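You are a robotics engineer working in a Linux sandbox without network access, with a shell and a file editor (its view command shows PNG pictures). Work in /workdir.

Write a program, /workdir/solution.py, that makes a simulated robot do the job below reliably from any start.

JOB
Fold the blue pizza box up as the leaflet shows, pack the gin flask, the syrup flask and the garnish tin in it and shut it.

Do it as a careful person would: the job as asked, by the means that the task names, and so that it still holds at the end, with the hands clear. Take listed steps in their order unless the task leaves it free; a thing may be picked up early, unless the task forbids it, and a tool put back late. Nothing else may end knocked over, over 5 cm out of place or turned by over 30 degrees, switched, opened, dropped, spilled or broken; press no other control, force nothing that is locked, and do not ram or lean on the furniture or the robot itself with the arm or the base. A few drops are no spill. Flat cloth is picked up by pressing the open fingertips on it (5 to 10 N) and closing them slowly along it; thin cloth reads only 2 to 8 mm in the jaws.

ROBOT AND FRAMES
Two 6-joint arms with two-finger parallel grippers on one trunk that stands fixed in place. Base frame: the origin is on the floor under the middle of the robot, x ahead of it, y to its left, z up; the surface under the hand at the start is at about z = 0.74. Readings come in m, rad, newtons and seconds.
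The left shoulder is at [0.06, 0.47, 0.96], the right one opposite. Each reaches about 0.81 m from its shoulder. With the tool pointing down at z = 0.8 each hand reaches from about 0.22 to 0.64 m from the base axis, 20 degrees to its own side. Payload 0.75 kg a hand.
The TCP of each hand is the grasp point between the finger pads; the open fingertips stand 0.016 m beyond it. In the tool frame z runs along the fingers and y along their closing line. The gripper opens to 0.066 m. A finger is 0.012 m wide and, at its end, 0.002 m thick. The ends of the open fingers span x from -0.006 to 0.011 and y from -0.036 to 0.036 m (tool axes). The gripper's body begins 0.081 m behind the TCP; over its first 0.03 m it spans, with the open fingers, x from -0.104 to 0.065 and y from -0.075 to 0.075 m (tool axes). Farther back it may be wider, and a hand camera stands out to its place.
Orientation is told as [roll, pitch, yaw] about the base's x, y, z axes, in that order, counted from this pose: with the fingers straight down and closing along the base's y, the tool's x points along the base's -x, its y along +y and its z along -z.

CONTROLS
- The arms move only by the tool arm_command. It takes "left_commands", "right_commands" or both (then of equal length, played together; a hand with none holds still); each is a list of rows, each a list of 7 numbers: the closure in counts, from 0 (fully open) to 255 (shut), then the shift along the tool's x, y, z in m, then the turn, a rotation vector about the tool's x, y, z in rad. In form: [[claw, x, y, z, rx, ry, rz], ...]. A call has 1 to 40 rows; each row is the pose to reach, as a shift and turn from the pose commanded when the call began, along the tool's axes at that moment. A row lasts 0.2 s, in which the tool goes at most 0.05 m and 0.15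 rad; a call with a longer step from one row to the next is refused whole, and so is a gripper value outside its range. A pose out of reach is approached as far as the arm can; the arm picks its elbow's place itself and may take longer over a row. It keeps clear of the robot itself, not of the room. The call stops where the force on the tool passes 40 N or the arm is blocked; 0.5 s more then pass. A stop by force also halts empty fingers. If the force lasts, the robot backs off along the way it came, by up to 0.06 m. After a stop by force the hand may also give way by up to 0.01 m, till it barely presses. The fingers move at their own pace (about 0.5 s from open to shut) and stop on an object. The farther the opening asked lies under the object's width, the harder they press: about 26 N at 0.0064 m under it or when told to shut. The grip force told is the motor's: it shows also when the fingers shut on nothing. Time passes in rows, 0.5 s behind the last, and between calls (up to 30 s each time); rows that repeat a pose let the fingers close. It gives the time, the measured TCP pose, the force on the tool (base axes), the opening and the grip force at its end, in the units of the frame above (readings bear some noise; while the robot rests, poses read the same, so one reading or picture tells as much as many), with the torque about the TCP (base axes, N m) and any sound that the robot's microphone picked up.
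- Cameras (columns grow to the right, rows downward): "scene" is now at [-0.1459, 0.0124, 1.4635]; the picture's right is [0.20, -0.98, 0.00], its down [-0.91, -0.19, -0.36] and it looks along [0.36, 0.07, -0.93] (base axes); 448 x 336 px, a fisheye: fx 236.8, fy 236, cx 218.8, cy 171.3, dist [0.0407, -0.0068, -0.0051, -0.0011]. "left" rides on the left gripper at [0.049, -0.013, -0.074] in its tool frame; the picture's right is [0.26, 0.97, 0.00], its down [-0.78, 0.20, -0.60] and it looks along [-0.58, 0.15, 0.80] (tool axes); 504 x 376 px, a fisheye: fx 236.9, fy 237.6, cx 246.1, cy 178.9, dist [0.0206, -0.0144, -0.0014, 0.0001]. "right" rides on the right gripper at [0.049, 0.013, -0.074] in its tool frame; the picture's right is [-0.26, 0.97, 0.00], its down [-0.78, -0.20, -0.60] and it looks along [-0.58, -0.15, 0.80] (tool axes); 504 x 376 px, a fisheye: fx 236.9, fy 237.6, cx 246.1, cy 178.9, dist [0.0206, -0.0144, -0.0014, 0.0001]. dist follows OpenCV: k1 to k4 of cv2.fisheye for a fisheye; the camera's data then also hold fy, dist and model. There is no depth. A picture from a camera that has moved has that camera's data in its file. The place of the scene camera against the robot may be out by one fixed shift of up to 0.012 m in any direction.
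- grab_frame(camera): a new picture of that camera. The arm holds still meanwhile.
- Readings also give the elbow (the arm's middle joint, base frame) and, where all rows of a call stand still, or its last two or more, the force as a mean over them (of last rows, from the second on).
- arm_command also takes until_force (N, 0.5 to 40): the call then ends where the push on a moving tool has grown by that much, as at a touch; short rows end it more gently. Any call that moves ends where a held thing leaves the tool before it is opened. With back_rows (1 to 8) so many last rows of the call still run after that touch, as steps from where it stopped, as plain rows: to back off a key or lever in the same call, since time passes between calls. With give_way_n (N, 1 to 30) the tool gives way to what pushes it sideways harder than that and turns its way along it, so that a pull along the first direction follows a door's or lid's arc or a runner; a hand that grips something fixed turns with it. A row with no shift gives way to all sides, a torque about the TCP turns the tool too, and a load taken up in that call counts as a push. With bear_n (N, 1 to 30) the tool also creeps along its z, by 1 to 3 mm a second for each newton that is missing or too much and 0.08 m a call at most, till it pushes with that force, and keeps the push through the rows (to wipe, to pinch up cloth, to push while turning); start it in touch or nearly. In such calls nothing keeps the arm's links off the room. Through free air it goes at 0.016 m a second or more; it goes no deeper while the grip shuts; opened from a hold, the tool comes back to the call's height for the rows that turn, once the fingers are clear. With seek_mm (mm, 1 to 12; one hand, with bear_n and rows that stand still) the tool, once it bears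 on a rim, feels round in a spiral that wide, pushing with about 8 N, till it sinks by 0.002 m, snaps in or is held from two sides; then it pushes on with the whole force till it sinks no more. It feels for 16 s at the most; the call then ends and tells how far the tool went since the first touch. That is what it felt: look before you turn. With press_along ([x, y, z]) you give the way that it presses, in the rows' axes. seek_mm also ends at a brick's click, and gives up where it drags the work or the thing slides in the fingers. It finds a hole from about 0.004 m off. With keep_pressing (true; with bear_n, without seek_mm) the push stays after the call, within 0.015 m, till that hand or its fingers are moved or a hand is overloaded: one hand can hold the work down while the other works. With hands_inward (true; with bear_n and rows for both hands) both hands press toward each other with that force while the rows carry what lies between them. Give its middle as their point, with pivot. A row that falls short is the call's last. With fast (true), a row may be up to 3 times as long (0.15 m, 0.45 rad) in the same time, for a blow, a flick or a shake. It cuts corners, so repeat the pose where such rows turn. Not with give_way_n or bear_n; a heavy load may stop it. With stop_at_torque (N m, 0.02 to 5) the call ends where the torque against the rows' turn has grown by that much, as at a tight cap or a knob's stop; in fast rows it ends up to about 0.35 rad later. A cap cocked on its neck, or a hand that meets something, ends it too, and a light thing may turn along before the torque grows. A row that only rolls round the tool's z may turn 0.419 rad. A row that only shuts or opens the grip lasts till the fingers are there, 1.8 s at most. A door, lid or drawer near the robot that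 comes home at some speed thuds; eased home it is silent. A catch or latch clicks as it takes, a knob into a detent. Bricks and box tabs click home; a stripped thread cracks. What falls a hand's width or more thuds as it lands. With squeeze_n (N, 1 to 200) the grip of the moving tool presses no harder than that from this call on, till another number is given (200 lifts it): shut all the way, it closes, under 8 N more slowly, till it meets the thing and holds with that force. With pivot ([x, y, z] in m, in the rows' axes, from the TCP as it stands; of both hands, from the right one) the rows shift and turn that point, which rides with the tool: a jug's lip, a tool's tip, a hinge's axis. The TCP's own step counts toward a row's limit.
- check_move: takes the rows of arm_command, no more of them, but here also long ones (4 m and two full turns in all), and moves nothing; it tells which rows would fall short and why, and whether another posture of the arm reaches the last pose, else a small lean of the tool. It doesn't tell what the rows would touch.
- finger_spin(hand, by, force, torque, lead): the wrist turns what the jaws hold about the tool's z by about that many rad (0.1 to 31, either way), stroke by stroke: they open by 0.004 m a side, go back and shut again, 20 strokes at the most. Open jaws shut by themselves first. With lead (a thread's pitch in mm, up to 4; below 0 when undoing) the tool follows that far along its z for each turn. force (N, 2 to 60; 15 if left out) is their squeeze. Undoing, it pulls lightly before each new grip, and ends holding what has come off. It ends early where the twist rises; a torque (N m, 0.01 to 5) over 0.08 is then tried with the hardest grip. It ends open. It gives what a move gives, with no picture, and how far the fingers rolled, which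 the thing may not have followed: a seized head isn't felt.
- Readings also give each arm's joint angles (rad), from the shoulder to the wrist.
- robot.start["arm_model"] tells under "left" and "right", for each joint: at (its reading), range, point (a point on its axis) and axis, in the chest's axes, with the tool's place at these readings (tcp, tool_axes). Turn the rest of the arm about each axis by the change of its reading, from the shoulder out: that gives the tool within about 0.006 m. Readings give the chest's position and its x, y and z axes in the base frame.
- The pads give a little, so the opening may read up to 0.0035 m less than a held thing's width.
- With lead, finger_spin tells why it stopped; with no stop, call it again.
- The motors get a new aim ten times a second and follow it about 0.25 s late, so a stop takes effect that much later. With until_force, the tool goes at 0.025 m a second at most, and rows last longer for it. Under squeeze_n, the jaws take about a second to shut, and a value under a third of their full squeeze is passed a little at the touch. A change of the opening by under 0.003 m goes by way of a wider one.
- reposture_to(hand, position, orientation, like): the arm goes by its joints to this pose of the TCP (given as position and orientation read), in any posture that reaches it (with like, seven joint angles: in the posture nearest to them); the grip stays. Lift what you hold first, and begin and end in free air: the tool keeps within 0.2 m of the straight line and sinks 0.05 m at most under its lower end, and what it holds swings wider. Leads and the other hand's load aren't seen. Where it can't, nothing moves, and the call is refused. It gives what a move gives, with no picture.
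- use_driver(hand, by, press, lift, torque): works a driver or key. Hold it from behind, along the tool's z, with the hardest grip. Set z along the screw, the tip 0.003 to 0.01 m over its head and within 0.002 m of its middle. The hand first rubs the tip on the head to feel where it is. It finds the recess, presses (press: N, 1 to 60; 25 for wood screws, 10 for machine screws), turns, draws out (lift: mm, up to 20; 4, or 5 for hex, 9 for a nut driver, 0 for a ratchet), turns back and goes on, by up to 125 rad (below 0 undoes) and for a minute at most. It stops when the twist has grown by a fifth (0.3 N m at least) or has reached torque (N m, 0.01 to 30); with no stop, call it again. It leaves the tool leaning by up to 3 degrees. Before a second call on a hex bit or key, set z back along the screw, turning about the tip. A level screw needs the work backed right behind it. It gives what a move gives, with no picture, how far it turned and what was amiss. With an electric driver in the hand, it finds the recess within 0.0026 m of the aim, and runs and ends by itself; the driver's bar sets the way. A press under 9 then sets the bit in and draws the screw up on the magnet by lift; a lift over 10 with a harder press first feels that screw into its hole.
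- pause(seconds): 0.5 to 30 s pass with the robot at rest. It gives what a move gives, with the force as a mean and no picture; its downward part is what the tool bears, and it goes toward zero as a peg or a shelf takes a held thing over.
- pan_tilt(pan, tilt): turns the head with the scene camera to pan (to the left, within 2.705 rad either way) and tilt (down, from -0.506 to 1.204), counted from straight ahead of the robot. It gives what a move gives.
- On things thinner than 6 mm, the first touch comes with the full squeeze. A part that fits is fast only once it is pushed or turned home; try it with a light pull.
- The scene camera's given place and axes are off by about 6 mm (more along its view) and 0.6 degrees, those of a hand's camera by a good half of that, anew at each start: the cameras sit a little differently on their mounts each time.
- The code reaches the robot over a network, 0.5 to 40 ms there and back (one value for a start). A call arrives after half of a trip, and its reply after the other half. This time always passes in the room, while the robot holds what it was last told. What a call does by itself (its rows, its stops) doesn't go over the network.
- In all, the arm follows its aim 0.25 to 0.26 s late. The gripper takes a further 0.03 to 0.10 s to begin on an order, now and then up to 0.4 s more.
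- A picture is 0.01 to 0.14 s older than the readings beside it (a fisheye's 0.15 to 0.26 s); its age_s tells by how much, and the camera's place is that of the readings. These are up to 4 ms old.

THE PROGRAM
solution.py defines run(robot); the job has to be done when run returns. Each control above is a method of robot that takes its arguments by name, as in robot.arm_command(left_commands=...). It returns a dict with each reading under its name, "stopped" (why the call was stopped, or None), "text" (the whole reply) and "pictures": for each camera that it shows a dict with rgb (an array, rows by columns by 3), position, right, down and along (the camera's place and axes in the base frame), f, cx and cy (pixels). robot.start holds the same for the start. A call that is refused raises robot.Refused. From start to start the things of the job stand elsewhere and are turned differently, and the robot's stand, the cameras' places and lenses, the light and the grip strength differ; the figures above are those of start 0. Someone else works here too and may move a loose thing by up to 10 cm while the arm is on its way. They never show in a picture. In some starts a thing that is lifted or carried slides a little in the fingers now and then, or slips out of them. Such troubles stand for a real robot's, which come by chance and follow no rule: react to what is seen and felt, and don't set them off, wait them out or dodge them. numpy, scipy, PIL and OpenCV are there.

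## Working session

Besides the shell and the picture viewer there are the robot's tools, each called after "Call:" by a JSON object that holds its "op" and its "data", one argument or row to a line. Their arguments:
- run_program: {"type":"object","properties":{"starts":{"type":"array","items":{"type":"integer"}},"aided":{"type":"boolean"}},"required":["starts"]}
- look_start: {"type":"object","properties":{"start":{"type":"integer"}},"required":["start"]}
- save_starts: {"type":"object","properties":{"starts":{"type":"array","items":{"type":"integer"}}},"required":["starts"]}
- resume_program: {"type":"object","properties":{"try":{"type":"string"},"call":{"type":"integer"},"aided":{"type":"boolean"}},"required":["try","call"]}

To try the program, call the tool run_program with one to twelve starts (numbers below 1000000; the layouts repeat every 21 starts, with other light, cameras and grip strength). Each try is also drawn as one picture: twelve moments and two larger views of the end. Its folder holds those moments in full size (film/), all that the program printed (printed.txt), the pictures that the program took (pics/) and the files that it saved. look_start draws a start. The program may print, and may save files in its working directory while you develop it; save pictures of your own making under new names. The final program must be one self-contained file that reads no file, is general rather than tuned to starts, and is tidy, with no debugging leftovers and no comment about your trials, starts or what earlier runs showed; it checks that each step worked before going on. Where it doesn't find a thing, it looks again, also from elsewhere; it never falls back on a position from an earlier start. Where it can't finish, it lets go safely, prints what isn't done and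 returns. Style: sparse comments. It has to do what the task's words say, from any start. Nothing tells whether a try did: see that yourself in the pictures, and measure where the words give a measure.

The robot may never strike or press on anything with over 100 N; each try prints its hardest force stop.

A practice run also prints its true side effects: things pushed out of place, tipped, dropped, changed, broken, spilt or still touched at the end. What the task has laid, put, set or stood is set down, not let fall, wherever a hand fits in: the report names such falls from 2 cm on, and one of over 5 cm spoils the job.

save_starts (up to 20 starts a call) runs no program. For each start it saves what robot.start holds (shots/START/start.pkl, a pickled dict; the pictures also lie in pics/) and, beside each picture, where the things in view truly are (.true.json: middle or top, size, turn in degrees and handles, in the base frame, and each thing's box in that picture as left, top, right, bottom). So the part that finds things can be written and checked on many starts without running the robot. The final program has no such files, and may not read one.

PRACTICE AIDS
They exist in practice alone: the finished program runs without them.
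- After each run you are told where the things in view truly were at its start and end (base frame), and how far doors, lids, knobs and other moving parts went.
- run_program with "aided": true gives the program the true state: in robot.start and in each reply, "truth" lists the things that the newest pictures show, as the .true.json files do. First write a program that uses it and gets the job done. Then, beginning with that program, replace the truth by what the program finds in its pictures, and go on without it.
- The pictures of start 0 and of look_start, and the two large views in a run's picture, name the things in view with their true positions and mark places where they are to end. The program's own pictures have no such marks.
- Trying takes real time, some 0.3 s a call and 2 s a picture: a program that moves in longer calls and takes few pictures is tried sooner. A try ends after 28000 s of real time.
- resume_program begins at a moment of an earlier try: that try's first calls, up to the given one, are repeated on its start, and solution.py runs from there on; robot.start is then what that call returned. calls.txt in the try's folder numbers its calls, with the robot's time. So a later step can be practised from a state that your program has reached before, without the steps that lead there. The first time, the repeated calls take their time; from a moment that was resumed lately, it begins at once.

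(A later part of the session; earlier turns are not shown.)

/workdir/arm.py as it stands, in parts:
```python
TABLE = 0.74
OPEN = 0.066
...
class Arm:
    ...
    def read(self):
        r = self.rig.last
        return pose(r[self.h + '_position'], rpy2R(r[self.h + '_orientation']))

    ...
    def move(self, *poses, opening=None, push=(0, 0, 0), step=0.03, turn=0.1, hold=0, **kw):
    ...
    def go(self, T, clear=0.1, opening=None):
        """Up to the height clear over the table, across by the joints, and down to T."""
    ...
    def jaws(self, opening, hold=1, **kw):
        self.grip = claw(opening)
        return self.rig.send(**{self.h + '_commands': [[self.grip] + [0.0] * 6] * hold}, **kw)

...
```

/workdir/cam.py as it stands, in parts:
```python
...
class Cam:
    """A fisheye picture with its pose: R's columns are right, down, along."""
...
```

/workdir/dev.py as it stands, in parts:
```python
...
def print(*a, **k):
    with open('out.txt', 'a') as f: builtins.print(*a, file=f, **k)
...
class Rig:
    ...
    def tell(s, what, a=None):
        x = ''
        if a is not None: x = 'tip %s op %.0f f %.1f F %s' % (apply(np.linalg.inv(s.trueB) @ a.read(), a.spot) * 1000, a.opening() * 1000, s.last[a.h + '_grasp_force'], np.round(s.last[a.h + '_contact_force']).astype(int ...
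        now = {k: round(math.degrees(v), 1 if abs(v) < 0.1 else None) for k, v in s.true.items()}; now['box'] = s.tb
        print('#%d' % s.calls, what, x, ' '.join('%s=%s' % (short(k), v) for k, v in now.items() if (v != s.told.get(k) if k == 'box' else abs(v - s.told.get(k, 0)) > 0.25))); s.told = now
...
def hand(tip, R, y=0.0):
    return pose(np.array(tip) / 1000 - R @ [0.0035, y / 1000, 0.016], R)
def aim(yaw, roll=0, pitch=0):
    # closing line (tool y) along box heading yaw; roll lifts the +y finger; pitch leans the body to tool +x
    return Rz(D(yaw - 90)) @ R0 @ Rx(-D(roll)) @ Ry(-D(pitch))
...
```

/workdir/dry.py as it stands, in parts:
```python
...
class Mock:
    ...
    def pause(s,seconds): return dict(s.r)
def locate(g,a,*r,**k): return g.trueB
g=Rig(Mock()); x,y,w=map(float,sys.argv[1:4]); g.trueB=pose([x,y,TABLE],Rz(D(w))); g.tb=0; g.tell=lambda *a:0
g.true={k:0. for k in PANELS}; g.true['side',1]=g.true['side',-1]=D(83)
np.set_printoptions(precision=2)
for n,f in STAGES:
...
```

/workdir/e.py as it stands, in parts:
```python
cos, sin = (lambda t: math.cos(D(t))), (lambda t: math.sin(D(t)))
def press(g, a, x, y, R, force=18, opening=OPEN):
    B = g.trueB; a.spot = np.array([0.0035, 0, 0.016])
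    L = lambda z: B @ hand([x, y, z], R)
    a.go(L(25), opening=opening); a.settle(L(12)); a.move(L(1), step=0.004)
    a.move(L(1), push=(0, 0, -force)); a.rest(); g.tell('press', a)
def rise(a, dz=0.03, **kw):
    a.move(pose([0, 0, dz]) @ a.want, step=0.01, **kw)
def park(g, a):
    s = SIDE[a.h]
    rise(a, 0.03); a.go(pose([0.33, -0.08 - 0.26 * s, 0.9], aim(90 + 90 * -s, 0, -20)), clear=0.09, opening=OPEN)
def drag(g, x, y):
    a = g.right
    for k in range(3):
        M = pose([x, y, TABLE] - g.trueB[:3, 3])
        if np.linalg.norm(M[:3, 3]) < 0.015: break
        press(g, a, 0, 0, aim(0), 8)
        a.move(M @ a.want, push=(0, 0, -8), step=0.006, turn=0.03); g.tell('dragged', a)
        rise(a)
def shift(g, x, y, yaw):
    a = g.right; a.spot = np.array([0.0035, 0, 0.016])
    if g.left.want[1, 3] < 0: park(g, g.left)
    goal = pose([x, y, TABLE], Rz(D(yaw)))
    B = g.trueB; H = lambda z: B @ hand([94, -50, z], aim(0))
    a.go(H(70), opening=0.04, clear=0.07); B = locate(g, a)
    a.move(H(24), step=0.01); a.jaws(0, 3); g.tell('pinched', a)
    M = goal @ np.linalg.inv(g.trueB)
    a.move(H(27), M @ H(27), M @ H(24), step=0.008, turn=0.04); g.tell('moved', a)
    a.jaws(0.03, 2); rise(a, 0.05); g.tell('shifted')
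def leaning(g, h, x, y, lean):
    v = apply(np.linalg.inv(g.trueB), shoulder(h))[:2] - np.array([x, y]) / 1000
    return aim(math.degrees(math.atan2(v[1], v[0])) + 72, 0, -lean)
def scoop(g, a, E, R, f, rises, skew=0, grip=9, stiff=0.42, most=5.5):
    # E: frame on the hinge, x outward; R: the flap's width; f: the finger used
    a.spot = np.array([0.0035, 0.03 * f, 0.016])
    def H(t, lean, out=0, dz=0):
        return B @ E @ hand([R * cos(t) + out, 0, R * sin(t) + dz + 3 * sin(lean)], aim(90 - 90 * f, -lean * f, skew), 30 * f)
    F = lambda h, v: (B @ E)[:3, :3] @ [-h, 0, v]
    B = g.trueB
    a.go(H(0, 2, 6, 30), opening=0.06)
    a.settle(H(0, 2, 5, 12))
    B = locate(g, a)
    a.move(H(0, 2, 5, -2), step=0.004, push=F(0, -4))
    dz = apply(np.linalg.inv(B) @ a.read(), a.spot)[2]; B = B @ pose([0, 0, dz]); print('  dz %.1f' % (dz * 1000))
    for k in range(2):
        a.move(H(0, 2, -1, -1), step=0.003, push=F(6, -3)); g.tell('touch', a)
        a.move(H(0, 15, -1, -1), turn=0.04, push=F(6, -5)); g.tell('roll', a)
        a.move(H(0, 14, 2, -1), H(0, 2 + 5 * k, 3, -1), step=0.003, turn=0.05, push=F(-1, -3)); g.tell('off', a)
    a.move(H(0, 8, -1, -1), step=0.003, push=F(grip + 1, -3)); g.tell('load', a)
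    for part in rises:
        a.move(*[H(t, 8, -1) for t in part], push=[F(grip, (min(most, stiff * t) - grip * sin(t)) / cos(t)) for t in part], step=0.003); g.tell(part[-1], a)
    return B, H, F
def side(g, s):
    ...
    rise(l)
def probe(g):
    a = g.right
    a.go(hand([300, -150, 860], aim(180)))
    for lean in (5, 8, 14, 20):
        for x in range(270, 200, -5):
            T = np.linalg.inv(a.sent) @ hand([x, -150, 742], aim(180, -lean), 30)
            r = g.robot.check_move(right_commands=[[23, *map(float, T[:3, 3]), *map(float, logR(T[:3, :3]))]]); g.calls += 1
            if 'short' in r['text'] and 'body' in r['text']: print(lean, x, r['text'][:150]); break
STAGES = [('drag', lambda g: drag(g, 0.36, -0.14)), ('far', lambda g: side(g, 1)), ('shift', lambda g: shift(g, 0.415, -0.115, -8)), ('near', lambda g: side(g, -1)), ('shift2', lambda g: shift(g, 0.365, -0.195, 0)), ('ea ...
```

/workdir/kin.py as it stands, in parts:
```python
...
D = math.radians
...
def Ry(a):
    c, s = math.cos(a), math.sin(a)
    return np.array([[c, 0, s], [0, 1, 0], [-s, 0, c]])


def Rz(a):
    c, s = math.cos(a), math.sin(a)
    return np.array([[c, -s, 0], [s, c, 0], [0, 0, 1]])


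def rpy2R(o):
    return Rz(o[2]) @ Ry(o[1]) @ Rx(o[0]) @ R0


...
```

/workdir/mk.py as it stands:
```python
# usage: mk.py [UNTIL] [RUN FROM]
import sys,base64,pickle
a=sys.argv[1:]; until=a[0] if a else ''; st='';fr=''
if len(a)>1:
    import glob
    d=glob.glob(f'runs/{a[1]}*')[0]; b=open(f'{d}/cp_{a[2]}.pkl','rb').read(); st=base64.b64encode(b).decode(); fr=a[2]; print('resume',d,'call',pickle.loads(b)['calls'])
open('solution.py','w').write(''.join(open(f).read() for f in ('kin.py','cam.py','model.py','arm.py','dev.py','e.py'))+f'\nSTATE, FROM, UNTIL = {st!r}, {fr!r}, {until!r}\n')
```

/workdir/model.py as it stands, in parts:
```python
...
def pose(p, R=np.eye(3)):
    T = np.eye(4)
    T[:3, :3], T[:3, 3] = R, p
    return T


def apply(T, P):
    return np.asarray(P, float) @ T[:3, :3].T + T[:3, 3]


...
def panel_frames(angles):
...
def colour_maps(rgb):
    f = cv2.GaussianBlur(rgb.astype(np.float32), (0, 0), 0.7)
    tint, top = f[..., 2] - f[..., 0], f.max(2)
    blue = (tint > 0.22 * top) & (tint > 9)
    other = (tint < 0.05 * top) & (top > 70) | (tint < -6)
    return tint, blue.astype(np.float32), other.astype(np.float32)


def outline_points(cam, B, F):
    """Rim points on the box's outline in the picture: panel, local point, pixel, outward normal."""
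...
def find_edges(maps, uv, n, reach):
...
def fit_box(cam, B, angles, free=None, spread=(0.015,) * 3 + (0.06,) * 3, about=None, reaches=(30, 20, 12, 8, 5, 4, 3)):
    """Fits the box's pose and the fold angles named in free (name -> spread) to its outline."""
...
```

```bash
cd /workdir; cut -c1-170 runs/037_start12/printed.txt | head -48; grep -n "def side" -A32 runs/037_start12/solution.py | cut -c1-220
```

```text
-- drag call 0 t 0
#7 press tip [3.  1.2 3.2] op 66 f 0.1 F [-1  1  1] box=(0.321, -0.161, 0.741, -10.0, 0)
#8 dragged tip [4.9 1.5 3.4] op 66 f 0.1 F [-14 -12  13] box=(0.354, -0.141, 0.741, -12.0, 0)
-- far call 9 t 12
#18 press tip [-42.8  -0.4   3.9] op 66 f 0.0 F [-1  0 12] box=(0.355, -0.141, 0.741, -12.0, 0)
  fit 25 180 corr [-0.1  3.  -0.9] [-1.7 -1.2 -0.4]
#27 touch tip [141.6 -21.    0.2] op 61 f 3.2 F [22 10 -7] box=(0.355, -0.14, 0.741, -12.0, 0)
#28 roll tip [142.7 -22.6  -0.7] op 60 f 2.2 F [-14 -13   5] s+=1 box=(0.354, -0.14, 0.741, -12.0, 0)
#31 load tip [141.8 -20.   -0.1] op 61 f 4.6 F [26  9 -5] 
#32 18 tip [139.6 -20.9  14.8] op 61 f 4.4 F [ 18   4 -10] s+=17 box=(0.353, -0.141, 0.741, -12.0, 0)
#33 45 tip [126.7 -19.9  36.7] op 61 f 3.6 F [22  6 -5] s+=47
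#34 75 tip [110.9 -18.2  46.3] op 61 f 2.4 F [20  8 -2] s+=68
#36 over tip [ 68.8 -40.9  25. ] op 28 f 2.0 F [10  3 12] s+=136 e++=-2 e+-=-2 box=(0.352, -0.141, 0.741, -12.0, 0)
#37 held tip [ 66.4 -41.2  23.1] op 28 f 2.3 F [ 6  0 12] s+=141 e++=-13 e+-=-13
#38 back tip [101.8 -43.3  39.5] op 28 f 0.0 F [-13 -10   3] s+=84 e++=-1 e+-=-1
  fit 41 133 corr [0.4 4.7 0.3] [-1.6 -1.5 -1.4]
#41 rest  
-- shift call 42 t 70
  fit 45 167 corr [-0.   4.2  0.4] [-1.6 -1.5 -1.1]
#47 pinched tip [ 92.2 -48.8  25.6] op 2 f 32.8 F [-1 -1  7] s+=90 box=(0.353, -0.137, 0.741, -12.0, 0)
#48 moved tip [ 92.1 -48.6  26.3] op 2 f 32.8 F [-16 -10   3] back=1 e--=1 box=(0.396, -0.128, 0.743, -1.0, 1)
#50 shifted  s+=84 back=0 box=(0.396, -0.127, 0.742, -1.0, 0)
-- near call 50 t 81
#58 press tip [12.4  7.6  3.6] op 66 f 0.1 F [ 12 -15  12] box=(0.395, -0.127, 0.741, -1.0, 0)
  fit 65 96 corr [ 0.5  4.9 -1.2] [-0.7 -1.1 -0.2]
#67 touch tip [-144.1  -18.2   -0.1] op 61 f 4.7 F [-18 -14  17] box=(0.395, -0.126, 0.741, -1.0, 0)
#68 roll tip [-141.6  -12.5    2.6] op 61 f 4.1 F [ 2 12 -4] s-=1 box=(0.396, -0.126, 0.741, 0.0, 0)
   TEXT 69 right hand out of reach, approached as far as the arm can: row 1 (row 1: the arm would meet the robot's body; short by 0.005 m and 0.0 rad)
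#71 load tip [-140.8  -16.8    0.6] op 62 f 7.0 F [-23 -12  11] s+=83 s-=0 box=(0.4, -0.125, 0.741, 0.0, 0)
#72 18 tip [-128.5  -15.    23.4] op 60 f 0.0 F [-2 -4 -8] box=(0.404, -0.124, 0.741, 1.0, 0)
#73 45 tip [-117.6  -16.3   41.9] op 60 f 0.2 F [-3 -3 -9] 
#74 75 tip [-99.3 -18.5  41.9] op 60 f 0.0 F [-10 -11   2] 
#76 over tip [-58.8 -45.2  21.6] op 28 f 0.1 F [-10  -8   4] 
#77 held tip [-56.3 -43.7  22. ] op 28 f 0.0 F [-4 -2  2] 
#78 back tip [-98.1 -41.   40.6] op 28 f 0.0 F [10  9 -5] 
  fit 81 81 corr [ 0.7  2.4 -0.7] [-1.5 -0.  -0.6]
#81 rest  
-- ears call 82 t 141
#92 press tip [  0.4 177.9   1.7] op 66 f 0.1 F [ 3 -1  4] box=(0.398, -0.12, 0.742, 2.0, 0)
  fit 95 94 corr [-2.5  2.3 -2.6] [-1.7 -0.3 -2.1]
#97 ear tip [74.3 81.  52.9] op 0 f 25.7 F [18 15 -5] s+=114 e++=1 box=(0.393, -0.121, 0.741, 1.0, 0)
#99 rest  s+=84 e++=0 box=(0.392, -0.121, 0.742, 1.0, 0)
  fit 102 84 corr [-0.7  4.9 -3.4] [-0.8 -1.4 -1.6]
#104 ear tip [-132.2   78.    50.7] op 0 f 25.6 F [ 6 14 -6] 
#106 rest  
  fit 109 64 corr [-19.3   4.5  -1.8] [-2.7 -2.6 -0.2]
#111 ear tip [ 82.6 -78.3  44.9] op 0 f 25.5 F [-11 -12   2] s+=114 e-+=1 e+-=1 box=(0.376, -0.115, 0.741, -5.0, 0)
#113 rest  s+=84 box=(0.37, -0.114, 0.742, -6.0, 0)
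591:def side(g, s):
592-    a, l = g.right, g.left
593-    a.go(g.trueB @ hand([110 * s, -80, 80], aim(90 - 90 * s)))
594-    press(g, l, -45, 0, leaning(g, 'left', -45, 0, 35)) if s > 0 else press(g, l, 10, 10, aim(192, 0, -32))
595-    E = pose([0.0915 * s, -0.02, 0], Rz(D(90 - 90 * s)))
596-    B, H, F = scoop(g, a, E, 51.3, 1, [(5, 11, 18), (26, 35, 45)])
597-    a.move(H(60, 8, -1, -4), H(75, 4, 0, -10), push=[F(7, 0), F(5, 0)], step=0.004); g.tell(75, a)
598-    arc = lambda t: B @ E @ hand([36 * cos(t) + 1.5 * sin(t), -25 * s, 36 * sin(t) + 1.5 - 1.5 * cos(t)], aim(0, 0, 0 if s > 0 else 12), 14)
599-    a.move(arc(90), opening=0.028, push=F(5, 0), step=0.005); a.spot[1] = 0.014
600-    U = np.linspace(90, 152, 6)[1:]
601-    a.move(*[arc(u) for u in U], push=[F(5 * sin(u), 5 * cos(u)) for u in U], step=0.006); g.tell('over', a)
602-    g.pause(12); g.tell('held', a)
603-    a.move(*[arc(u) for u in np.linspace(152, 80, 6)[1:]], step=0.008); g.tell('back', a)
604-    rise(a, 0.04); locate(g, a); g.tell('rest')
605-    rise(l)
606-def ears(g):
607-    a, l = g.right, g.left
608-    a.go(g.trueB @ hand([0, -60, 100], aim(0)))
609-    press(g, l, 0, 180, aim(180, 0, -30), 12)
610-    a.spot = np.array([0.0035, 0, 0.0])
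611-    for s, e in ((1, 1), (-1, 1), (1, -1), (-1, -1)):
612-        R = aim(0, 0, 0 if e < 0 else -32 if s > 0 else -15)
613-        B = g.trueB; side = g.true['side', s]
614-        def P(t, off=10, up=0):
615-            F = panel_frames({('side', s): side, ('ear', s, e): D(t)})['ear', s, e]
616-            p = apply(F, np.array([s * 141, e * 128, -off]) / 1000)
617-            p[2] = 0.05 + up / 1000
618-            return B @ pose(p - R @ a.spot, R)
619-        a.go(P(0, 20, 35), opening=0, clear=0.08)
620-        B = locate(g, a)
621-        a.move(P(0, 20), step=0.01)
622-        a.move(*[P(t) for t in np.linspace(0, 135, 10)], step=0.01); g.tell('ear', a)
623-        g.pause(10)
```

```bash
cd /workdir
python3 - <<'E'
s=open('e.py').read()
a=s.index('def shift(g'); b=s.index('def leaning')
s=s[:a]+'''def shift(g, x, y, yaw, tilt=False):
    a, l = g.right, g.left; a.spot = np.array([0.0035, 0, 0.016])
    if g.left.want[1, 3] < 0: park(g, g.left)
    goal = pose([x, y, TABLE], Rz(D(yaw)))
    B = g.trueB; H = lambda z: B @ hand([94, -50, z], aim(0))
    a.go(H(70), opening=0.04, clear=0.07); B = locate(g, a)
    a.move(H(24), step=0.01); a.jaws(0, 3); g.tell('pinched', a)
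    M = goal @ np.linalg.inv(g.trueB)
    a.move(H(27), M @ H(27), M @ H(24), step=0.008, turn=0.04); g.tell('moved', a)
    if tilt:
        B = M @ B
        press(g, l, -132, 45, aim(90, 0, -8))
        arc = lambda t: B @ pose([-0.0915 + 0.183 * cos(t), 0, 0.183 * sin(t)], Ry(-D(t / 2))) @ hand([2.5, -50, 24], aim(0))
        a.move(*[arc(t) for t in range(6, 46, 6)], step=0.012); g.tell('tilted', a)
        g.pause(6); g.tell('held', a)
        a.move(*[arc(t) for t in range(36, -1, -6)], step=0.012); g.tell('lowered', a)
        rise(l, 0.05)
    a.jaws(0.03, 2); rise(a, 0.05); g.tell('shifted')
'''+s[b:]
a=s.index("    B, H, F = scoop(g, a, E, 51.3"); b=s.index("    a.move(H(60, 8")
s=s[:a]+'''    if s > 0: B, H, F = scoop(g, a, E, 51.3, 1, [(5, 11, 18), (26, 35, 45)])
    else:
        a.spot = np.array([0.0035, 0.03, 0.016]); t0 = math.degrees(g.true['side', s]); B = g.trueB
        H = lambda t, lean, out=0, dz=0: B @ E @ hand([51.3 * cos(t) + out, 0, 51.3 * sin(t) + dz], aim(0, -lean), 30)
        F = lambda h, v: (B @ E)[:3, :3] @ [-h, 0, v]
        a.go(H(t0, 5, 8, 20), opening=0.06); B = locate(g, a)
        a.move(H(t0, 5, 8, -12), H(t0, 8, -1, -12), push=[F(0, 0), F(3, 0)], step=0.005); g.tell('touch', a)
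        a.move(*[H(t, 8, -1, -10) for t in np.linspace(t0, 50, 4)[1:]], push=F(3, 1), step=0.004); g.tell(50, a)
'''+s[b:]
s=s.replace("shift(g, 0.415, -0.115, -8))","shift(g, 0.415, -0.115, -8, True))")
s=s.replace("a.move(H(60, 8, -1, -4), H(75, 4, 0, -10)","a.move(H(60, 8, -1, -4 if s > 0 else -10), H(75, 4, 0, -10)")
open('e.py','w').write(s)
E
python3 dry.py 0.355 -0.14 -12 shift; python3 dry.py 0.415 -0.115 -8 near; python3 mk.py front 037 shift
```

```text
shift ok 
   left 0.585 [1.21 1.04 0.72 0.12 1.37 0.97] [1.21 1.12 0.74 0.12 1.46 0.98]
   right 0.532 [ 0.58  0.38  1.2  -0.37  0.89  2.29] [0.78 0.83 1.64 0.   1.2  2.69]
near ok 
   left 0.571 [0.69 0.13 0.87 0.37 0.68 2.02] [0.92 1.11 2.02 0.41 0.81 2.43]
   right 0.442 [ 0.75  0.3   1.7  -0.18  0.58 -0.87] [ 1.    0.54  1.97  0.23  0.93 -0.31]
resume runs/037_start12 call 42
```

Call:
{"op": "resume_program", "data": {
  "try": "037_start12",
  "call": 42,
  "aided": true
}}

```text
start 12: the program ran to its end; ended at 119 s after 23 calls; force stops 0; side effects: none; picture: runs/042_start12/film.png
truly, at the start (base frame, m): blue pizza box middle [0.321, -0.162, 0.741], turned 170.0 degrees; gin flask middle [0.354, 0.23, 0.751], turned 14.0 degrees; blue pizza box inside top [0.32, -0.164, 0.743], turned 170.0 degrees; syrup flask middle [0.596, 0.126, 0.751], turned 80.0 degrees; garnish tin middle [0.452, 0.112, 0.752], turned 22.0 degrees; blue pizza box front wall middle [0.342, -0.041, 0.741], turned to -0.0 degrees (shut 90.0, open 0.0); blue pizza box inner wall middle [0.352, 0.015, 0.741], turned to 0.0 degrees (shut 90.0, open 0.0); blue pizza box wall top middle [0.347, -0.013, 0.741], turned to -0.0 degrees (shut 90.0, open 0.0); blue pizza box left side middle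 [0.436, -0.182, 0.741], turned to 0.0 degrees (shut 90.0, open 0.0); blue pizza box right side middle [0.205, -0.142, 0.741], turned to -0.0 degrees (shut 90.0, open 0.0); blue pizza box left front ear middle [0.457, -0.062, 0.741], turned to -0.0 degrees (shut 90.0, open 0.0); blue pizza box right front ear middle [0.227, -0.021, 0.741], turned to -0.0 degrees (shut 90.0, open 0.0); blue pizza box back wall middle [0.299, -0.282, 0.741], turned to -0.0 degrees (shut 90.0, open 0.0); blue pizza box left back ear middle [0.415, -0.302, 0.741], turned to 0.0 degrees (shut 90.0, open 0.0); blue pizza box right back ear middle [0.184, -0.262, 0.741], turned to 0.0 degrees (shut 90.0, open 0.0); blue pizza box lid middle [0.279, -0.398, 0.741], turned to 0.0 degrees (shut 90.0, open 0.0)
truly, at the end (base frame, m): blue pizza box middle [0.414, -0.114, 0.742], turned 172.0 degrees; gin flask middle [0.354, 0.23, 0.751], turned 14.0 degrees; blue pizza box inside top [0.414, -0.115, 0.743], turned 172.0 degrees; syrup flask middle [0.596, 0.126, 0.751], turned 80.0 degrees; garnish tin middle [0.452, 0.112, 0.752], turned 22.0 degrees; blue pizza box right side middle [0.298, -0.098, 0.744], turned to 6.1 degrees (shut 90.0, open 0.0); blue pizza box right front ear middle [0.315, 0.024, 0.745], turned to 1.0 degrees (shut 90.0, open 0.0); blue pizza box back wall middle [0.397, -0.235, 0.742], turned to -0.1 degrees (shut 90.0, open 0.0); blue pizza box right back ear middle [0.281, -0.218, 0.745], turned to 0.7 degrees (shut 90.0, open 0.0); blue pizza box front wall middle [0.431, 0.007, 0.742], turned to 0.8 degrees (shut 90.0, open 0.0); blue pizza box left side middle [0.507, -0.127, 0.767], turned to 83.6 degrees (shut 90.0, open 0.0); blue pizza box left back ear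 middle [0.491, -0.247, 0.767], turned to -0.6 degrees (shut 90.0, open 0.0); blue pizza box wall top middle [0.435, 0.036, 0.742], turned to -0.0 degrees (shut 90.0, open 0.0); blue pizza box inner wall middle [0.438, 0.064, 0.743], turned to -0.0 degrees (shut 90.0, open 0.0); blue pizza box lid middle [0.381, -0.351, 0.741], turned to 0.1 degrees (shut 90.0, open 0.0); blue pizza box right lid wing middle [0.275, -0.34, 0.742], turned to 1.4 degrees (shut 90.0, open 0.0)
truly, parts that move: blue pizza box front wall turns from 90 (shut) to 0 (open) degrees: -0 at the start, -0 to 0.9 on the way, 0.8 at the end; blue pizza box inner wall turns from 90 (shut) to 0 (open) degrees: 0 at the start, 0 to 0 on the way, -0 at the end; blue pizza box wall top turns from 90 (shut) to 0 (open) degrees: -0 at the start, -0 to -0 on the way, -0 at the end; blue pizza box left side turns from 90 (shut) to 0 (open) degrees: 0 at the start, 0 to 90.6 on the way, 83.6 at the end; blue pizza box right side turns from 90 (shut) to 0 (open) degrees: -0 at the start, -0 to 22.7 on the way, 6.1 at the end; blue pizza box left front ear turns from 90 (shut) to 0 (open) degrees: -0 at the start, -0.7 to -0 on the way, -0.7 at the end; blue pizza box right front ear turns from 90 (shut) to 0 (open) degrees: -0 at the start, -0 to 1 on the way, 1 at the end; blue pizza box back wall turns from 90 (shut) to 0 (open) degrees: -0 at the start, -0.6 to 2.7 on the way, -0.1 at the end
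```

```bash
cd /workdir; d=$(ls -d runs/*|tail -1); echo $d; cut -c1-190 $d/out.txt
```

```text
runs/042_start12
-- shift call 42 t 70
  fit 47 183 corr [-3.5  9.4  0.4] [-2.2 -1.8 -0.3]
#49 pinched tip [ 91.6 -44.2  26.3] op 2 f 32.8 F [1 1 8] s+=90 e++=-0.7 e+-=-0.7 box=(0.351, -0.136, 0.741, -12.0, 0)
#50 moved tip [ 92.5 -44.4  26.6] op 2 f 33.4 F [-17 -11   5] back=0.6 e--=0.5 box=(0.413, -0.115, 0.742, -8.0, 1)
#58 press tip [-133.2   42.    -0.1] op 66 f 0.0 F [ 4 -8  8] s+=91 back=-0.0 box=(0.416, -0.114, 0.742, -8.0, 0)
#59 tilted tip [ 63.5 -42.  151.2] op 2 f 33.0 F [17 12  0] front=0.5 s+=77 s-=22 e-+=1.0 back=2.7 lid=1.9 box=(0.391, -0.114, 0.81, -9.0, 37)
#60 held tip [ 62.6 -42.2 151.6] op 2 f 33.6 F [12  7 -1] s-=23 box=(0.391, -0.114, 0.811, -9.0, 37)
#61 lowered tip [ 92.2 -44.4  27.6] op 2 f 32.9 F [-18 -12   2] front=0.9 s+=90 s-=0.2 back=-0.6 box=(0.413, -0.113, 0.742, -8.0, 0)
#64 shifted  s+=84 s-=6 back=-0.1 box=(0.414, -0.114, 0.742, -8.0, 0)
-- near call 64 t 113
   TEXT 65 right hand out of reach, approached as far as the arm can: row 28 (row 28: the arm would meet the other arm; short by 0.005 m and 0.07 rad)
FAILED the right hand was held back
```

```bash
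cd /workdir; sed -i 's/press(g, l, -132, 45, aim(90, 0, -8))/press(g, l, -107, 35, aim(90, 0, -8))/; s/        rise(l, 0.05)/        rise(l, 0.05); park(g, l)/' e.py; python3 dry.py 0.355 -0.14 -12 shift;  python3 mk.py front 037 shift
```

```text
shift the left hand cannot get to [ 0.26 -0.09  0.78] [24, 655, 579, 553, 445] ['press(g, l, -107, 35, aim(90, 0, -8))', 'a.go(L(25), opening=opening); a.settle(L(12)); a.move(L(1), step=0.004)']

   right 0.527 [ 0.58  0.53  1.23 -0.    0.89  2.29] [ 0.6   0.83  1.63 -0.    1.09  2.38]
resume runs/037_start12 call 42
```

```bash
cd /workdir; sed -i 's/press(g, l, -107, 35, aim(90, 0, -8))/press(g, l, -106, 20, aim(180, 0, -22), opening=0.004)/' e.py; python3 dry.py 0.415 -0.115 -8 shift;  python3 mk.py front 037 shift
```

```text
shift ok 
   left 0.540 [0.69 0.13 1.14 0.29 0.77 2.02] [1.06 0.94 2.02 0.37 0.92 2.34]
   right 0.532 [ 0.58  0.38  1.2  -0.37  0.93  2.29] [0.78 0.83 1.64 0.   1.2  2.69]
resume runs/037_start12 call 42
```

Call:
{"op": "resume_program", "data": {
  "try": "037_start12",
  "call": 42,
  "aided": true
}}

```text
start 12: the program ran to its end; ended at 315 s after 105 calls; force stops 0; side effects: none; picture: runs/043_start12/film.png
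truly, at the start (base frame, m): blue pizza box middle [0.321, -0.162, 0.741], turned 170.0 degrees; gin flask middle [0.354, 0.23, 0.751], turned 14.0 degrees; blue pizza box inside top [0.32, -0.164, 0.743], turned 170.0 degrees; syrup flask middle [0.596, 0.126, 0.751], turned 80.0 degrees; garnish tin middle [0.452, 0.112, 0.752], turned 22.0 degrees; blue pizza box front wall middle [0.342, -0.041, 0.741], turned to -0.0 degrees (shut 90.0, open 0.0); blue pizza box inner wall middle [0.352, 0.015, 0.741], turned to 0.0 degrees (shut 90.0, open 0.0); blue pizza box wall top middle [0.347, -0.013, 0.741], turned to -0.0 degrees (shut 90.0, open 0.0); blue pizza box left side middle [0.436, -0.182, 0.741], turned to 0.0 degrees (shut 90.0, open 0.0); blue pizza box right side middle [0.205, -0.142, 0.741], turned to -0.0 degrees (shut 90.0, open 0.0); blue pizza box left front ear middle [0.457, -0.062, 0.741], turned to -0.0 degrees (shut 90.0, open 0.0); blue pizza box right front ear middle [0.227, -0.021, 0.741], turned to -0.0 degrees (shut 90.0, open 0.0); blue pizza box back wall middle [0.299, -0.282, 0.741], turned to -0.0 degrees (shut 90.0, open 0.0); blue pizza box left back ear middle [0.415, -0.302, 0.741], turned to 0.0 degrees (shut 90.0, open 0.0); blue pizza box right back ear middle [0.184, -0.262, 0.741], turned to 0.0 degrees (shut 90.0, open 0.0); blue pizza box lid middle [0.279, -0.398, 0.741], turned to 0.0 degrees (shut 90.0, open 0.0)
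truly, at the end (base frame, m): blue pizza box middle [0.375, -0.193, 0.742], turned -178.0 degrees; gin flask middle [0.354, 0.23, 0.751], turned 14.0 degrees; blue pizza box inside top [0.375, -0.195, 0.743], turned -178.0 degrees; syrup flask middle [0.596, 0.126, 0.751], turned 80.0 degrees; garnish tin middle [0.452, 0.113, 0.752], turned 22.0 degrees; blue pizza box inner wall middle [0.369, -0.014, 0.742], turned to 0.1 degrees (shut 90.0, open 0.0); blue pizza box wall top middle [0.37, -0.042, 0.742], turned to 0.3 degrees (shut 90.0, open 0.0); blue pizza box right back ear middle [0.312, -0.294, 0.77], turned to 79.5 degrees (shut 90.0, open 0.0); blue pizza box front wall middle [0.371, -0.071, 0.742], turned to -0.5 degrees (shut 90.0, open 0.0); blue pizza box back wall middle [0.378, -0.316, 0.741], turned to 0.1 degrees (shut 90.0, open 0.0); blue pizza box left front ear middle [0.437, -0.093, 0.77], turned to 80.3 degrees (shut 90.0, open 0.0); blue pizza box right front ear middle [0.307, -0.098, 0.77], turned to 81.4 degrees (shut 90.0, open 0.0); blue pizza box right side middle [0.281, -0.196, 0.767], turned to 84.3 degrees (shut 90.0, open 0.0); blue pizza box left back ear middle [0.444, -0.29, 0.77], turned to 80.2 degrees (shut 90.0, open 0.0); blue pizza box lid middle [0.382, -0.433, 0.741], turned to 0.0 degrees (shut 90.0, open 0.0); blue pizza box right lid wing middle [0.275, -0.439, 0.742], turned to 1.2 degrees (shut 90.0, open 0.0)
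truly, parts that move: blue pizza box front wall turns from 90 (shut) to 0 (open) degrees: -0 at the start, -4.3 to 1.7 on the way, -0.5 at the end; blue pizza box inner wall turns from 90 (shut) to 0 (open) degrees: 0 at the start, 0 to 1.7 on the way, 0.1 at the end; blue pizza box wall top turns from 90 (shut) to 0 (open) degrees: -0 at the start, -0.1 to 1.1 on the way, 0.3 at the end; blue pizza box left side turns from 90 (shut) to 0 (open) degrees: 0 at the start, 0 to 90.6 on the way, 83.9 at the end; blue pizza box right side turns from 90 (shut) to 0 (open) degrees: -0 at the start, -0 to 141.3 on the way, 84.3 at the end; blue pizza box left front ear turns from 90 (shut) to 0 (open) degrees: -0 at the start, -1 to 135.6 on the way, 80.3 at the end; blue pizza box right front ear turns from 90 (shut) to 0 (open) degrees: -0 at the start, -13.9 to 137.4 on the way, 81.4 at the end; blue pizza box back wall turns from 90 (shut) to 0 (open) degrees: -0 at the start, -1.3 to 2.6 on the way, 0.1 at the end
```

```bash
cd /workdir; d=$(ls -d runs/*|tail -1); echo $d; cut -c1-190 $d/out.txt
```

```text
runs/043_start12
-- shift call 42 t 70
  fit 47 179 corr [-3.5  9.2  0.4] [-2.1 -1.8 -0.3]
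#49 pinched tip [ 92.1 -44.2  25.4] op 2 f 33.0 F [2 0 8] s+=90 e++=-0.7 e+-=-0.7 box=(0.35, -0.136, 0.741, -12.0, 0)
#50 moved tip [ 92.6 -44.   25.8] op 2 f 33.1 F [-17 -11   4] back=0.5 e--=0.7 box=(0.414, -0.115, 0.742, -8.0, 1)
#58 press tip [-105.7   17.     1.5] op 5 f 0.1 F [ 3 -9  9] back=0.0 box=(0.416, -0.115, 0.742, -8.0, 0)
#59 tilted tip [ 60.  -41.2 149.2] op 2 f 33.8 F [17 13 -3] front=1.7 s+=73 s-=40 e-+=1.3 back=2.6 e+-=0.3 lid=12 box=(0.392, -0.111, 0.804, -8.0, 41)
#60 held tip [ 60.1 -41.2 150.4] op 2 f 32.5 F [11  8 -4] s+=72 box=(0.391, -0.111, 0.805, -8.0, 41)
#61 lowered tip [ 91.  -45.2  27.8] op 2 f 33.4 F [-18 -12   2] front=1.1 s+=90 s-=1.9 back=0.0 e+-=-0.5 box=(0.415, -0.114, 0.743, -8.0, 1)
#66 shifted  s+=84 s-=11 lid=-0.0 box=(0.415, -0.115, 0.741, -8.0, 0)
-- near call 66 t 113
#75 press tip [ 9.5 13.7  3.6] op 66 f 0.7 F [ 10 -12   9] w-=1.4 box=(0.414, -0.114, 0.741, -8.0, 0)
  fit 78 90 corr [ 0.9  2.7 -0.2] [-0.4 -0.9 -0.7]
#79 touch tip [-139.6  -17.5    2.3] op 60 f 2.3 F [-4  0  2] box=(0.414, -0.113, 0.741, -8.0, 0)
#80 50 tip [-125.3  -18.7   31.8] op 60 f 2.5 F [ -5  -1 -12] s-=48 box=(0.415, -0.113, 0.742, -8.0, 0)
#81 75 tip [-105.1  -18.    42.8] op 60 f 2.1 F [-15 -12   1] s-=74 box=(0.415, -0.113, 0.741, -7.0, 0)
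#83 over tip [-66.9 -39.1  26.4] op 28 f 2.2 F [-14 -10  13] front=0.0 s+=83 s-=138 e-+=-4.6 e--=-4.6 box=(0.418, -0.115, 0.741, -5.0, 0)
#84 held tip [-65.2 -38.7  25. ] op 28 f 2.9 F [-9 -5 10] s-=141 e-+=-14 e--=-14
#85 back tip [-104.   -37.4   42.3] op 28 f 0.0 F [10 11 -6] s-=84 e-+=-0.6 e--=-0.6
  fit 88 121 corr [ 5.7  0.  -0.6] [-1.1  0.7 -0.5]
#88 rest  
-- shift2 call 90 t 167
  fit 94 180 corr [ 0.1  2.5 -0.3] [-1.7 -1.4 -1.6]
#96 pinched tip [ 91.9 -50.9  26. ] op 2 f 33.2 F [4 2 8] s+=90 box=(0.418, -0.112, 0.741, -4.0, 0)
#97 moved tip [ 92.4 -51.4  25.9] op 2 f 32.8 F [ 8  6 11] s+=91 box=(0.366, -0.193, 0.741, -1.0, 0)
#99 shifted  s+=84
-- ears call 99 t 188
#106 press tip [  1.5 179.5   2. ] op 66 f 0.8 F [-3  2  5] box=(0.367, -0.194, 0.742, -1.0, 0)
  fit 109 302 corr [-0.3  2.2 -1.2] [-1.4 -1.8 -1.9]
#111 pinched tip [ 93.1 125.1  26.3] op 2 f 32.8 F [19 18  0] front=0.9 s+=90 e++=-1.0 back=-1.3 box=(0.367, -0.194, 0.743, -1.0, 1)
#112 ear tip [69.7 72.8 28.3] op 2 f 33.0 F [16 18 -2] front=-2.5 inner=1.4 top=0.6 s+=91 e++=135 back=0.0 box=(0.364, -0.194, 0.743, -2.0, 0)
#116 rest  front=-1.2 inner=0.4 s+=84 e++=80 box=(0.362, -0.194, 0.742, -2.0, 0)
  fit 119 77 corr [ 6.6  1.8 -0. ] [-0.1 -0.7 -1.2]
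#121 pinched tip [-89.  127.9  29.2] op 2 f 33.3 F [-11 -15   3] front=0.1 inner=0.0 top=-0.0 s-=91 e-+=1.9 back=-0.2 box=(0.368, -0.194, 0.742, -1.0, 0)
#122 ear tip [-67.7  71.9  31.4] op 2 f 33.2 F [ 9 13 -7] front=-3.6 inner=1.7 top=1.0 e-+=137 back=0.6 box=(0.37, -0.194, 0.743, 0.0, 1)
#126 rest  front=-1.5 inner=0.5 top=0.6 s-=84 e-+=82 back=0.3 box=(0.372, -0.194, 0.742, 0.0, 0)
  fit 129 97 corr [ 0.6  0.2 -0.7] [-1.8 -0.6 -0.7]
#131 pinched tip [  91.8 -128.1   30.3] op 2 f 33.0 F [16  6 -1] s+=90 e+-=0.2
#132 ear tip [ 66.6 -65.8  29.5] op 2 f 32.9 F [-14  -5   4] front=-0.6 inner=0.2 e+-=134 box=(0.373, -0.195, 0.742, 0.0, 0)
#136 rest  front=-0.3 s+=84 back=-0.2 e+-=80 box=(0.374, -0.195, 0.742, 1.0, 0)
  fit 139 100 corr [0.6 1.3 1.4] [-0.8 -0.5 -0.9]
#141 pinched tip [ -91.  -126.4   32.6] op 2 f 32.1 F [-11  -4   1] s-=89 e--=-0.3 box=(0.375, -0.195, 0.742, 1.0, 0)
#142 ear tip [-67.2 -69.1  33.1] op 2 f 32.8 F [-6 -4  2] front=-1.4 inner=0.8 top=0.4 e--=134
#146 rest  front=-1.1 inner=0.4 s-=84 back=0.2 e--=80 lid=0.0 box=(0.376, -0.196, 0.742, 1.0, 0)
-- front call 147 t 315
```

```bash
cd /workdir
python3 - <<'E'
s=open('e.py').read()
a=s.index('def probe'); 
s=s[:a]+'''def front(g):
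    a, r = g.left, g.right
    press(g, r, -10, -20, aim(0, 0, -33))
    E = pose([-0.01, 0.0965, 0], Rz(D(90)))
    B, H, F = scoop(g, a, E, 105.5, 1, [(3, 8, 14, 20), (28, 36, 45)], grip=6, stiff=0.14, most=2.7, nudges=1)
    a.move(H(58, 8, -1, -5), H(72, 4, 0, -10), H(85, 0, 1, -12), H(96, 0, 1, -12), push=F(3, 0), step=0.006); g.tell(92, a)
    g.pause(8)
    a.move(*[H(t, 4, 2, -10) for t in (80, 65, 50, 40)], step=0.012); a.move(H(40, 4, 10, 35)); g.tell('rest')
def roll(g):
    a = g.left; a.spot = np.array([0.0035, -0.036, 0.016]); B = g.trueB
    E = pose([-0.01, 0, 0], Rz(D(90)))
    def H(f, t, i, lean, out=0, up=0):
        P = panel_frames({'front': D(f), 'top': D(t), 'inner': D(i)})['inner']
        way = D(max(f + t + i, 122 - lean))
        y, z = apply(P, [0, 0.202, 0])[1:] * 1000 - 13 * np.array([math.cos(way), math.sin(way)])
        return B @ E @ hand([y + out, 0, z + up], aim(0, -lean), -36)
    F = lambda f, way: B[:3, :3] @ [0, -f * sin(way), f * cos(way)]
    f0 = math.degrees(g.true['front'])
    a.move(H(f0, 0, 0, 20, 12, 35), opening=OPEN); B = locate(g, a)
    a.move(H(f0, 0, 0, 20, 12), H(f0, 0, 0, 20), step=0.008); g.tell('at', a)
    a.move(*[H(f, 0, 0, 20) for f in np.linspace(f0, 92, 5)[1:]], push=F(2, 90), step=0.008); g.tell('up', a)
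    for T in ((12, 25, 40), (55, 70, 90)):
        a.move(*[H(92, t, 0, 20 - t / 7) for t in T], push=[F(5, 90 + t) for t in T], step=0.005); g.tell('top', a)
    for T in ((12, 25, 40), (50, 60, 70)):
        a.move(*[H(91, 90, t, 7 - t / 10) for t in T], push=[F(6, 180 + t) for t in T], step=0.005); g.tell('inner', a)
    a.spot[1] = 0
    a.move(B @ E @ hand([93.2, 0, 14], aim(0)), opening=0.04, step=0.005); g.tell('centred', a)
    a.jaws(0, 4); g.tell('squeezed', a)
    a.jaws(0.04, 2); rise(a, 0.07); g.tell('done', a); locate(g, a)
STAGES = [('drag', lambda g: drag(g, 0.36, -0.14)), ('far', lambda g: side(g, 1)), ('shift', lambda g: shift(g, 0.415, -0.115, -8, True)), ('near', lambda g: side(g, -1)), ('shift2', lambda g: shift(g, 0.365, -0.195, 0)), ('ears', ears),
          ('front', lambda g: shift(g, 0.35, -0.12, 0)), ('raise', front), ('roll', roll), ('back', None)]
'''
s=s.replace("stiff=0.42, most=5.5):","stiff=0.42, most=5.5, nudges=2):").replace("for k in range(2):\n        a.move(H(0, 2, -1, -1)","for k in range(nudges):\n        a.move(H(0, 2, -1, -1)")
s=s.replace("if g.left.want[1, 3] < 0: park","if g.left.want[1, 3] < 0.1: park")
open('e.py','w').write(s)
s=open('dry.py').read()
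s=s.replace("np.set_printoptions(precision=2)","g.true['front']=D(48)\nnp.set_printoptions(precision=2)")
open('dry.py','w').write(s)
E
python3 dry.py 0.35 -0.12 0 raise roll;  python3 mk.py back 043 front
```

```text
  dz -1.9
raise the left hand cannot reach [ 0.34 -0.06  0.85] [25, 652, 424] ["raise Failed('the %s hand cannot reach %s' % (self.h, np.round(poses[-1][:3, 3],"]

   left 0.511 [0.91 0.68 1.33 0.02 0.65 0.71] [0.98 0.79 1.61 0.27 1.02 0.95]
   right 0.352 [0.64 0.48 2.1  1.21 0.47 1.  ] [0.64 0.55 2.11 1.33 0.49 1.14]
roll ok 
   left 0.578 [0.81 0.4  0.81 0.   0.63 0.53] [1.05 1.03 1.81 0.4  1.4  1.05]
resume runs/043_start12 call 147
```

```bash
cd /workdir; python3 - <<'E'
s=open('e.py').read()
s=s.replace("def H(t, lean, out=0, dz=0):\n","def H(t, lean, out=0, dz=0, y=30):\n").replace("-lean * f, skew), 30 * f)","-lean * f, skew), y * f)")
s=s.replace("a.move(H(58, 8, -1, -5), H(72, 4, 0, -10), H(85, 0, 1, -12), H(96, 0, 1, -12), push=F(3, 0), step=0.006)","a.move(H(58, 8, -1, -5), H(72, 8, 0, -10), H(85, 8, 1, -12, 22), H(96, 8, 1, -12, 14), opening=[0.06, 0.06, 0.044, 0.028], push=F(3, 0), step=0.006)")
s=s.replace("H(t, 4, 2, -10) for t in (80, 65, 50, 40)], step=0.012); a.move(H(40, 4, 10, 35))","H(t, 8, 2, -10, 14) for t in (80, 65, 50, 40)], step=0.012); a.move(H(40, 8, 10, 35, 14))")
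open('e.py','w').write(s)
E
python3 dry.py 0.35 -0.12 0 raise;  python3 mk.py back 043 front
```

```text
  dz -1.9
raise ok 
   left 0.571 [0.91 0.55 0.88 0.02 0.65 0.71] [1.04 0.88 1.61 0.27 1.26 1.03]
   right 0.352 [0.64 0.48 2.1  1.21 0.47 1.  ] [0.64 0.55 2.11 1.33 0.49 1.14]
resume runs/043_start12 call 147
```

Call:
{"op": "resume_program", "data": {
  "try": "043_start12",
  "call": 147,
  "aided": true
}}

```text
start 12: the program ran to its end; ended at 404 s after 51 calls; force stops 1, the hardest at 47 N; side effects: kit is still touched; picture: runs/044_start12/film.png
truly, at the start (base frame, m): blue pizza box middle [0.321, -0.162, 0.741], turned 170.0 degrees; gin flask middle [0.354, 0.23, 0.751], turned 14.0 degrees; blue pizza box inside top [0.32, -0.164, 0.743], turned 170.0 degrees; syrup flask middle [0.596, 0.126, 0.751], turned 80.0 degrees; garnish tin middle [0.452, 0.112, 0.752], turned 22.0 degrees; blue pizza box front wall middle [0.342, -0.041, 0.741], turned to -0.0 degrees (shut 90.0, open 0.0); blue pizza box inner wall middle [0.352, 0.015, 0.741], turned to 0.0 degrees (shut 90.0, open 0.0); blue pizza box wall top middle [0.347, -0.013, 0.741], turned to -0.0 degrees (shut 90.0, open 0.0); blue pizza box left side middle [0.436, -0.182, 0.741], turned to 0.0 degrees (shut 90.0, open 0.0); blue pizza box right side middle [0.205, -0.142, 0.741], turned to -0.0 degrees (shut 90.0, open 0.0); blue pizza box left front ear middle [0.457, -0.062, 0.741], turned to -0.0 degrees (shut 90.0, open 0.0); blue pizza box right front ear middle [0.227, -0.021, 0.741], turned to -0.0 degrees (shut 90.0, open 0.0); blue pizza box back wall middle [0.299, -0.282, 0.741], turned to -0.0 degrees (shut 90.0, open 0.0); blue pizza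 box left back ear middle [0.415, -0.302, 0.741], turned to 0.0 degrees (shut 90.0, open 0.0); blue pizza box right back ear middle [0.184, -0.262, 0.741], turned to 0.0 degrees (shut 90.0, open 0.0); blue pizza box lid middle [0.279, -0.398, 0.741], turned to 0.0 degrees (shut 90.0, open 0.0)
truly, at the end (base frame, m): blue pizza box middle [0.353, -0.12, 0.741], turned 179.0 degrees; gin flask middle [0.354, 0.23, 0.751], turned 14.0 degrees; blue pizza box inside top [0.353, -0.122, 0.743], turned 179.0 degrees; syrup flask middle [0.596, 0.126, 0.751], turned 80.0 degrees; garnish tin middle [0.452, 0.113, 0.752], turned 22.0 degrees; blue pizza box back wall middle [0.351, -0.242, 0.742], turned to 0.0 degrees (shut 90.0, open 0.0); blue pizza box right back ear middle [0.285, -0.218, 0.77], turned to 79.3 degrees (shut 90.0, open 0.0); blue pizza box left back ear middle [0.418, -0.219, 0.77], turned to 80.1 degrees (shut 90.0, open 0.0); blue pizza box right front ear middle [0.289, -0.022, 0.77], turned to 81.4 degrees (shut 90.0, open 0.0); blue pizza box right side middle [0.259, -0.119, 0.767], turned to 84.1 degrees (shut 90.0, open 0.0); blue pizza box left front ear middle [0.419, -0.023, 0.77], turned to 80.2 degrees (shut 90.0, open 0.0); blue pizza box front wall middle [0.354, 0.002, 0.742], turned to 0.1 degrees (shut 90.0, open 0.0); blue pizza box left side middle [0.447, -0.121, 0.767], turned to 83.9 degrees (shut 90.0, open 0.0); blue pizza box wall top middle [0.354, 0.031, 0.742], turned to -0.1 degrees (shut 90.0, open 0.0); blue pizza box inner wall middle [0.355, 0.059, 0.742], turned to 0.0 degrees (shut 90.0, open 0.0); blue pizza box lid middle [0.35, -0.359, 0.742], turned to -0.0 degrees (shut 90.0, open 0.0)
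truly, parts that move: blue pizza box front wall turns from 90 (shut) to 0 (open) degrees: -0 at the start, -4.3 to 1.7 on the way, 0.1 at the end; blue pizza box inner wall turns from 90 (shut) to 0 (open) degrees: 0 at the start, -0.1 to 1.7 on the way, 0 at the end; blue pizza box wall top turns from 90 (shut) to 0 (open) degrees: -0 at the start, -0.1 to 1.1 on the way, -0.1 at the end; blue pizza box left side turns from 90 (shut) to 0 (open) degrees: 0 at the start, 0 to 90.6 on the way, 83.9 at the end; blue pizza box right side turns from 90 (shut) to 0 (open) degrees: -0 at the start, -0 to 141.3 on the way, 84.1 at the end; blue pizza box left front ear turns from 90 (shut) to 0 (open) degrees: -0 at the start, -1 to 135.6 on the way, 80.2 at the end; blue pizza box right front ear turns from 90 (shut) to 0 (open) degrees: -0 at the start, -13.9 to 137.4 on the way, 81.4 at the end; blue pizza box back wall turns from 90 (shut) to 0 (open) degrees: -0 at the start, -1.3 to 2.6 on the way, 0 at the end
```

```bash
cd /workdir; d=$(ls -d runs/*|tail -1); echo $d; cut -c1-190 $d/out.txt
```

```text
runs/044_start12
-- front call 147 t 315
  fit 152 178 corr [-0.8  0.9 -1.1] [-1.7 -1.2 -1.2]
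#154 pinched tip [ 91.4 -51.9  24.8] op 2 f 33.1 F [4 2 8] front=0.0 inner=0.1 s+=90 e-+=81 e--=79 box=(0.377, -0.193, 0.741, 2.0, 0)
#155 moved tip [ 92.3 -51.7  24.9] op 2 f 33.2 F [-13 -11   5] box=(0.35, -0.122, 0.742, 0.0, 0)
#157 shifted  s+=84
-- raise call 157 t 333
#165 press tip [-12.  -23.1   4. ] op 66 f 0.1 F [-3 -2 15] box=(0.352, -0.12, 0.741, 0.0, 0)
  fit 172 49 corr [ 0.3 -5.2 -0.1] [-0.3 -0.6  1.8]
  dz -1.2
#174 touch tip [-10.8 196.   -1.6] op 61 f 2.7 F [-11  20   5] 
#175 roll tip [-14.9 196.6  -1.3] op 61 f 3.2 F [ 8 -5 -2] box=(0.352, -0.12, 0.741, -1.0, 0)
#176 off tip [-12.2 200.3  -1.8] op 60 f 0.0 F [-8 14  6] 
#177 load tip [-14.1 196.2  -1.5] op 61 f 3.0 F [ 9 -9 -4] 
#178 20 tip [-15.5 181.5  40. ] op 60 f 0.1 F [ 0  1 -8] box=(0.353, -0.12, 0.741, -1.0, 0)
#179 45 tip [-15.8 159.   75.9] op 60 f 0.1 F [-9 14  1] 
#180 92 tip [-12.   94.1  92.9] op 28 f 0.0 F [-12  23  -1] 
#183 rest  
-- roll call 183 t 381
  fit 186 35 corr [-2.6  0.5 -0.8] [0.8 1.2 0.5]
   STOP 187 stopped in row 5 (left hand): the force on the tool passed its limit at 47 N (the readings are from after the stop); the commanded pose is now the measured one
#187 at tip [ -6.4 210.   23.5] op 66 f 0.1 F [-3  3  3] 
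#188 up tip [-7.4 94.  99.9] op 66 f 0.0 F [-9 13  2] 
#189 top tip [-9.  65.5 84.7] op 66 f 0.0 F [-10  16   1] 
#190 top tip [-7.  55.6 46. ] op 66 f 0.1 F [-12  20   2] 
#191 inner tip [-5.2 67.2 24.5] op 66 f 0.0 F [-11  20   2] 
#192 inner tip [-5.6 85.2 11.2] op 66 f 0.1 F [  9 -17  -4] 
#193 centred tip [-7.6 91.7 16.8] op 40 f 0.1 F [-13  23   3] 
#194 squeezed tip [-8.5 90.6 16.1] op 0 f 25.8 F [-12  21   3] 
#196 done tip [-10.4  92.8  82.3] op 40 f 0.0 F [ 0 -1 -7] 
  fit 198 53 corr [-0.8 -5.5 -1.8] [-0.4 -1.4  1.9]
-- back call 198 t 404
```

```bash
cd /workdir; cat > ov.py <<'E'
# usage: ov.py run call... : overlays of the model fit on hand pictures taken at these calls
import sys,glob
exec(''.join(open(f).read() for f in ('kin.py','cam.py','model.py')))
import pickle
np.set_printoptions(suppress=True, linewidth=200, precision=1)
L=pickle.load(open(glob.glob(f'runs/{sys.argv[1]}*/log.pkl')[0],'rb')); ims=[]
for n in map(int,sys.argv[2:]):
    e=[e for e in L if e['call']==n and e['r'].get('pictures')][-1]; h=list(e['r']['pictures'])[0]; M=e['mount'][h]
    l=e['last']; T=pose(l[h+'_position'],rpy2R(l[h+'_orientation'])); c=Cam(e['r']['pictures'][h]); C=T@M; c.p,c.R=C[:3,3],C[:3,:3]
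    B,ang,good,_=fit_box(c,e['trueB'],e['true'],spread=(0.008, 0.008, 0.002, 0.03, 0.03, 0.03),about=T[:3,3]); F=panel_frames(ang); maps=colour_maps(c.rgb)
    K=2 if len(sys.argv)<4 else 1.4; im=cv2.resize(c.rgb[...,::-1],None,fx=K,fy=K,interpolation=cv2.INTER_CUBIC)
    for name,P,uv,nn in outline_points(c,B,F):
        U,ok=find_edges(maps,uv,nn,3)
        for u,o in zip(uv,ok): cv2.circle(im,tuple(np.round((u+.5)*K-.5).astype(int)),1,(0,255,0) if o else (0,0,255),-1)
    w=l[h+'_opening']/2; Tb=np.linalg.inv(B)@T; Tt=np.linalg.inv(e['trueB'])@T; tips=[[0.0035,-w,0.016],[0.0035,w,0.016]]
    print(n,good,'tips',apply(Tb,tips).ravel()*1000,'read',apply(Tt,tips).ravel()*1000); ims.append(im)
while len(ims)>1 and len(ims)%2: ims.append(ims[0]*0)
cv2.imwrite('v/a.png',ims[0] if len(ims)==1 else np.vstack([np.hstack(ims[i:i+2]) for i in range(0,len(ims),2)]))
E
python3 ov.py 044 172
```

```text
172 49 tips [-13.1 152.5  15.7 -11.1 212.1  14. ] read [-11.6 147.1  15.8 -11.5 206.8  13.7]
```

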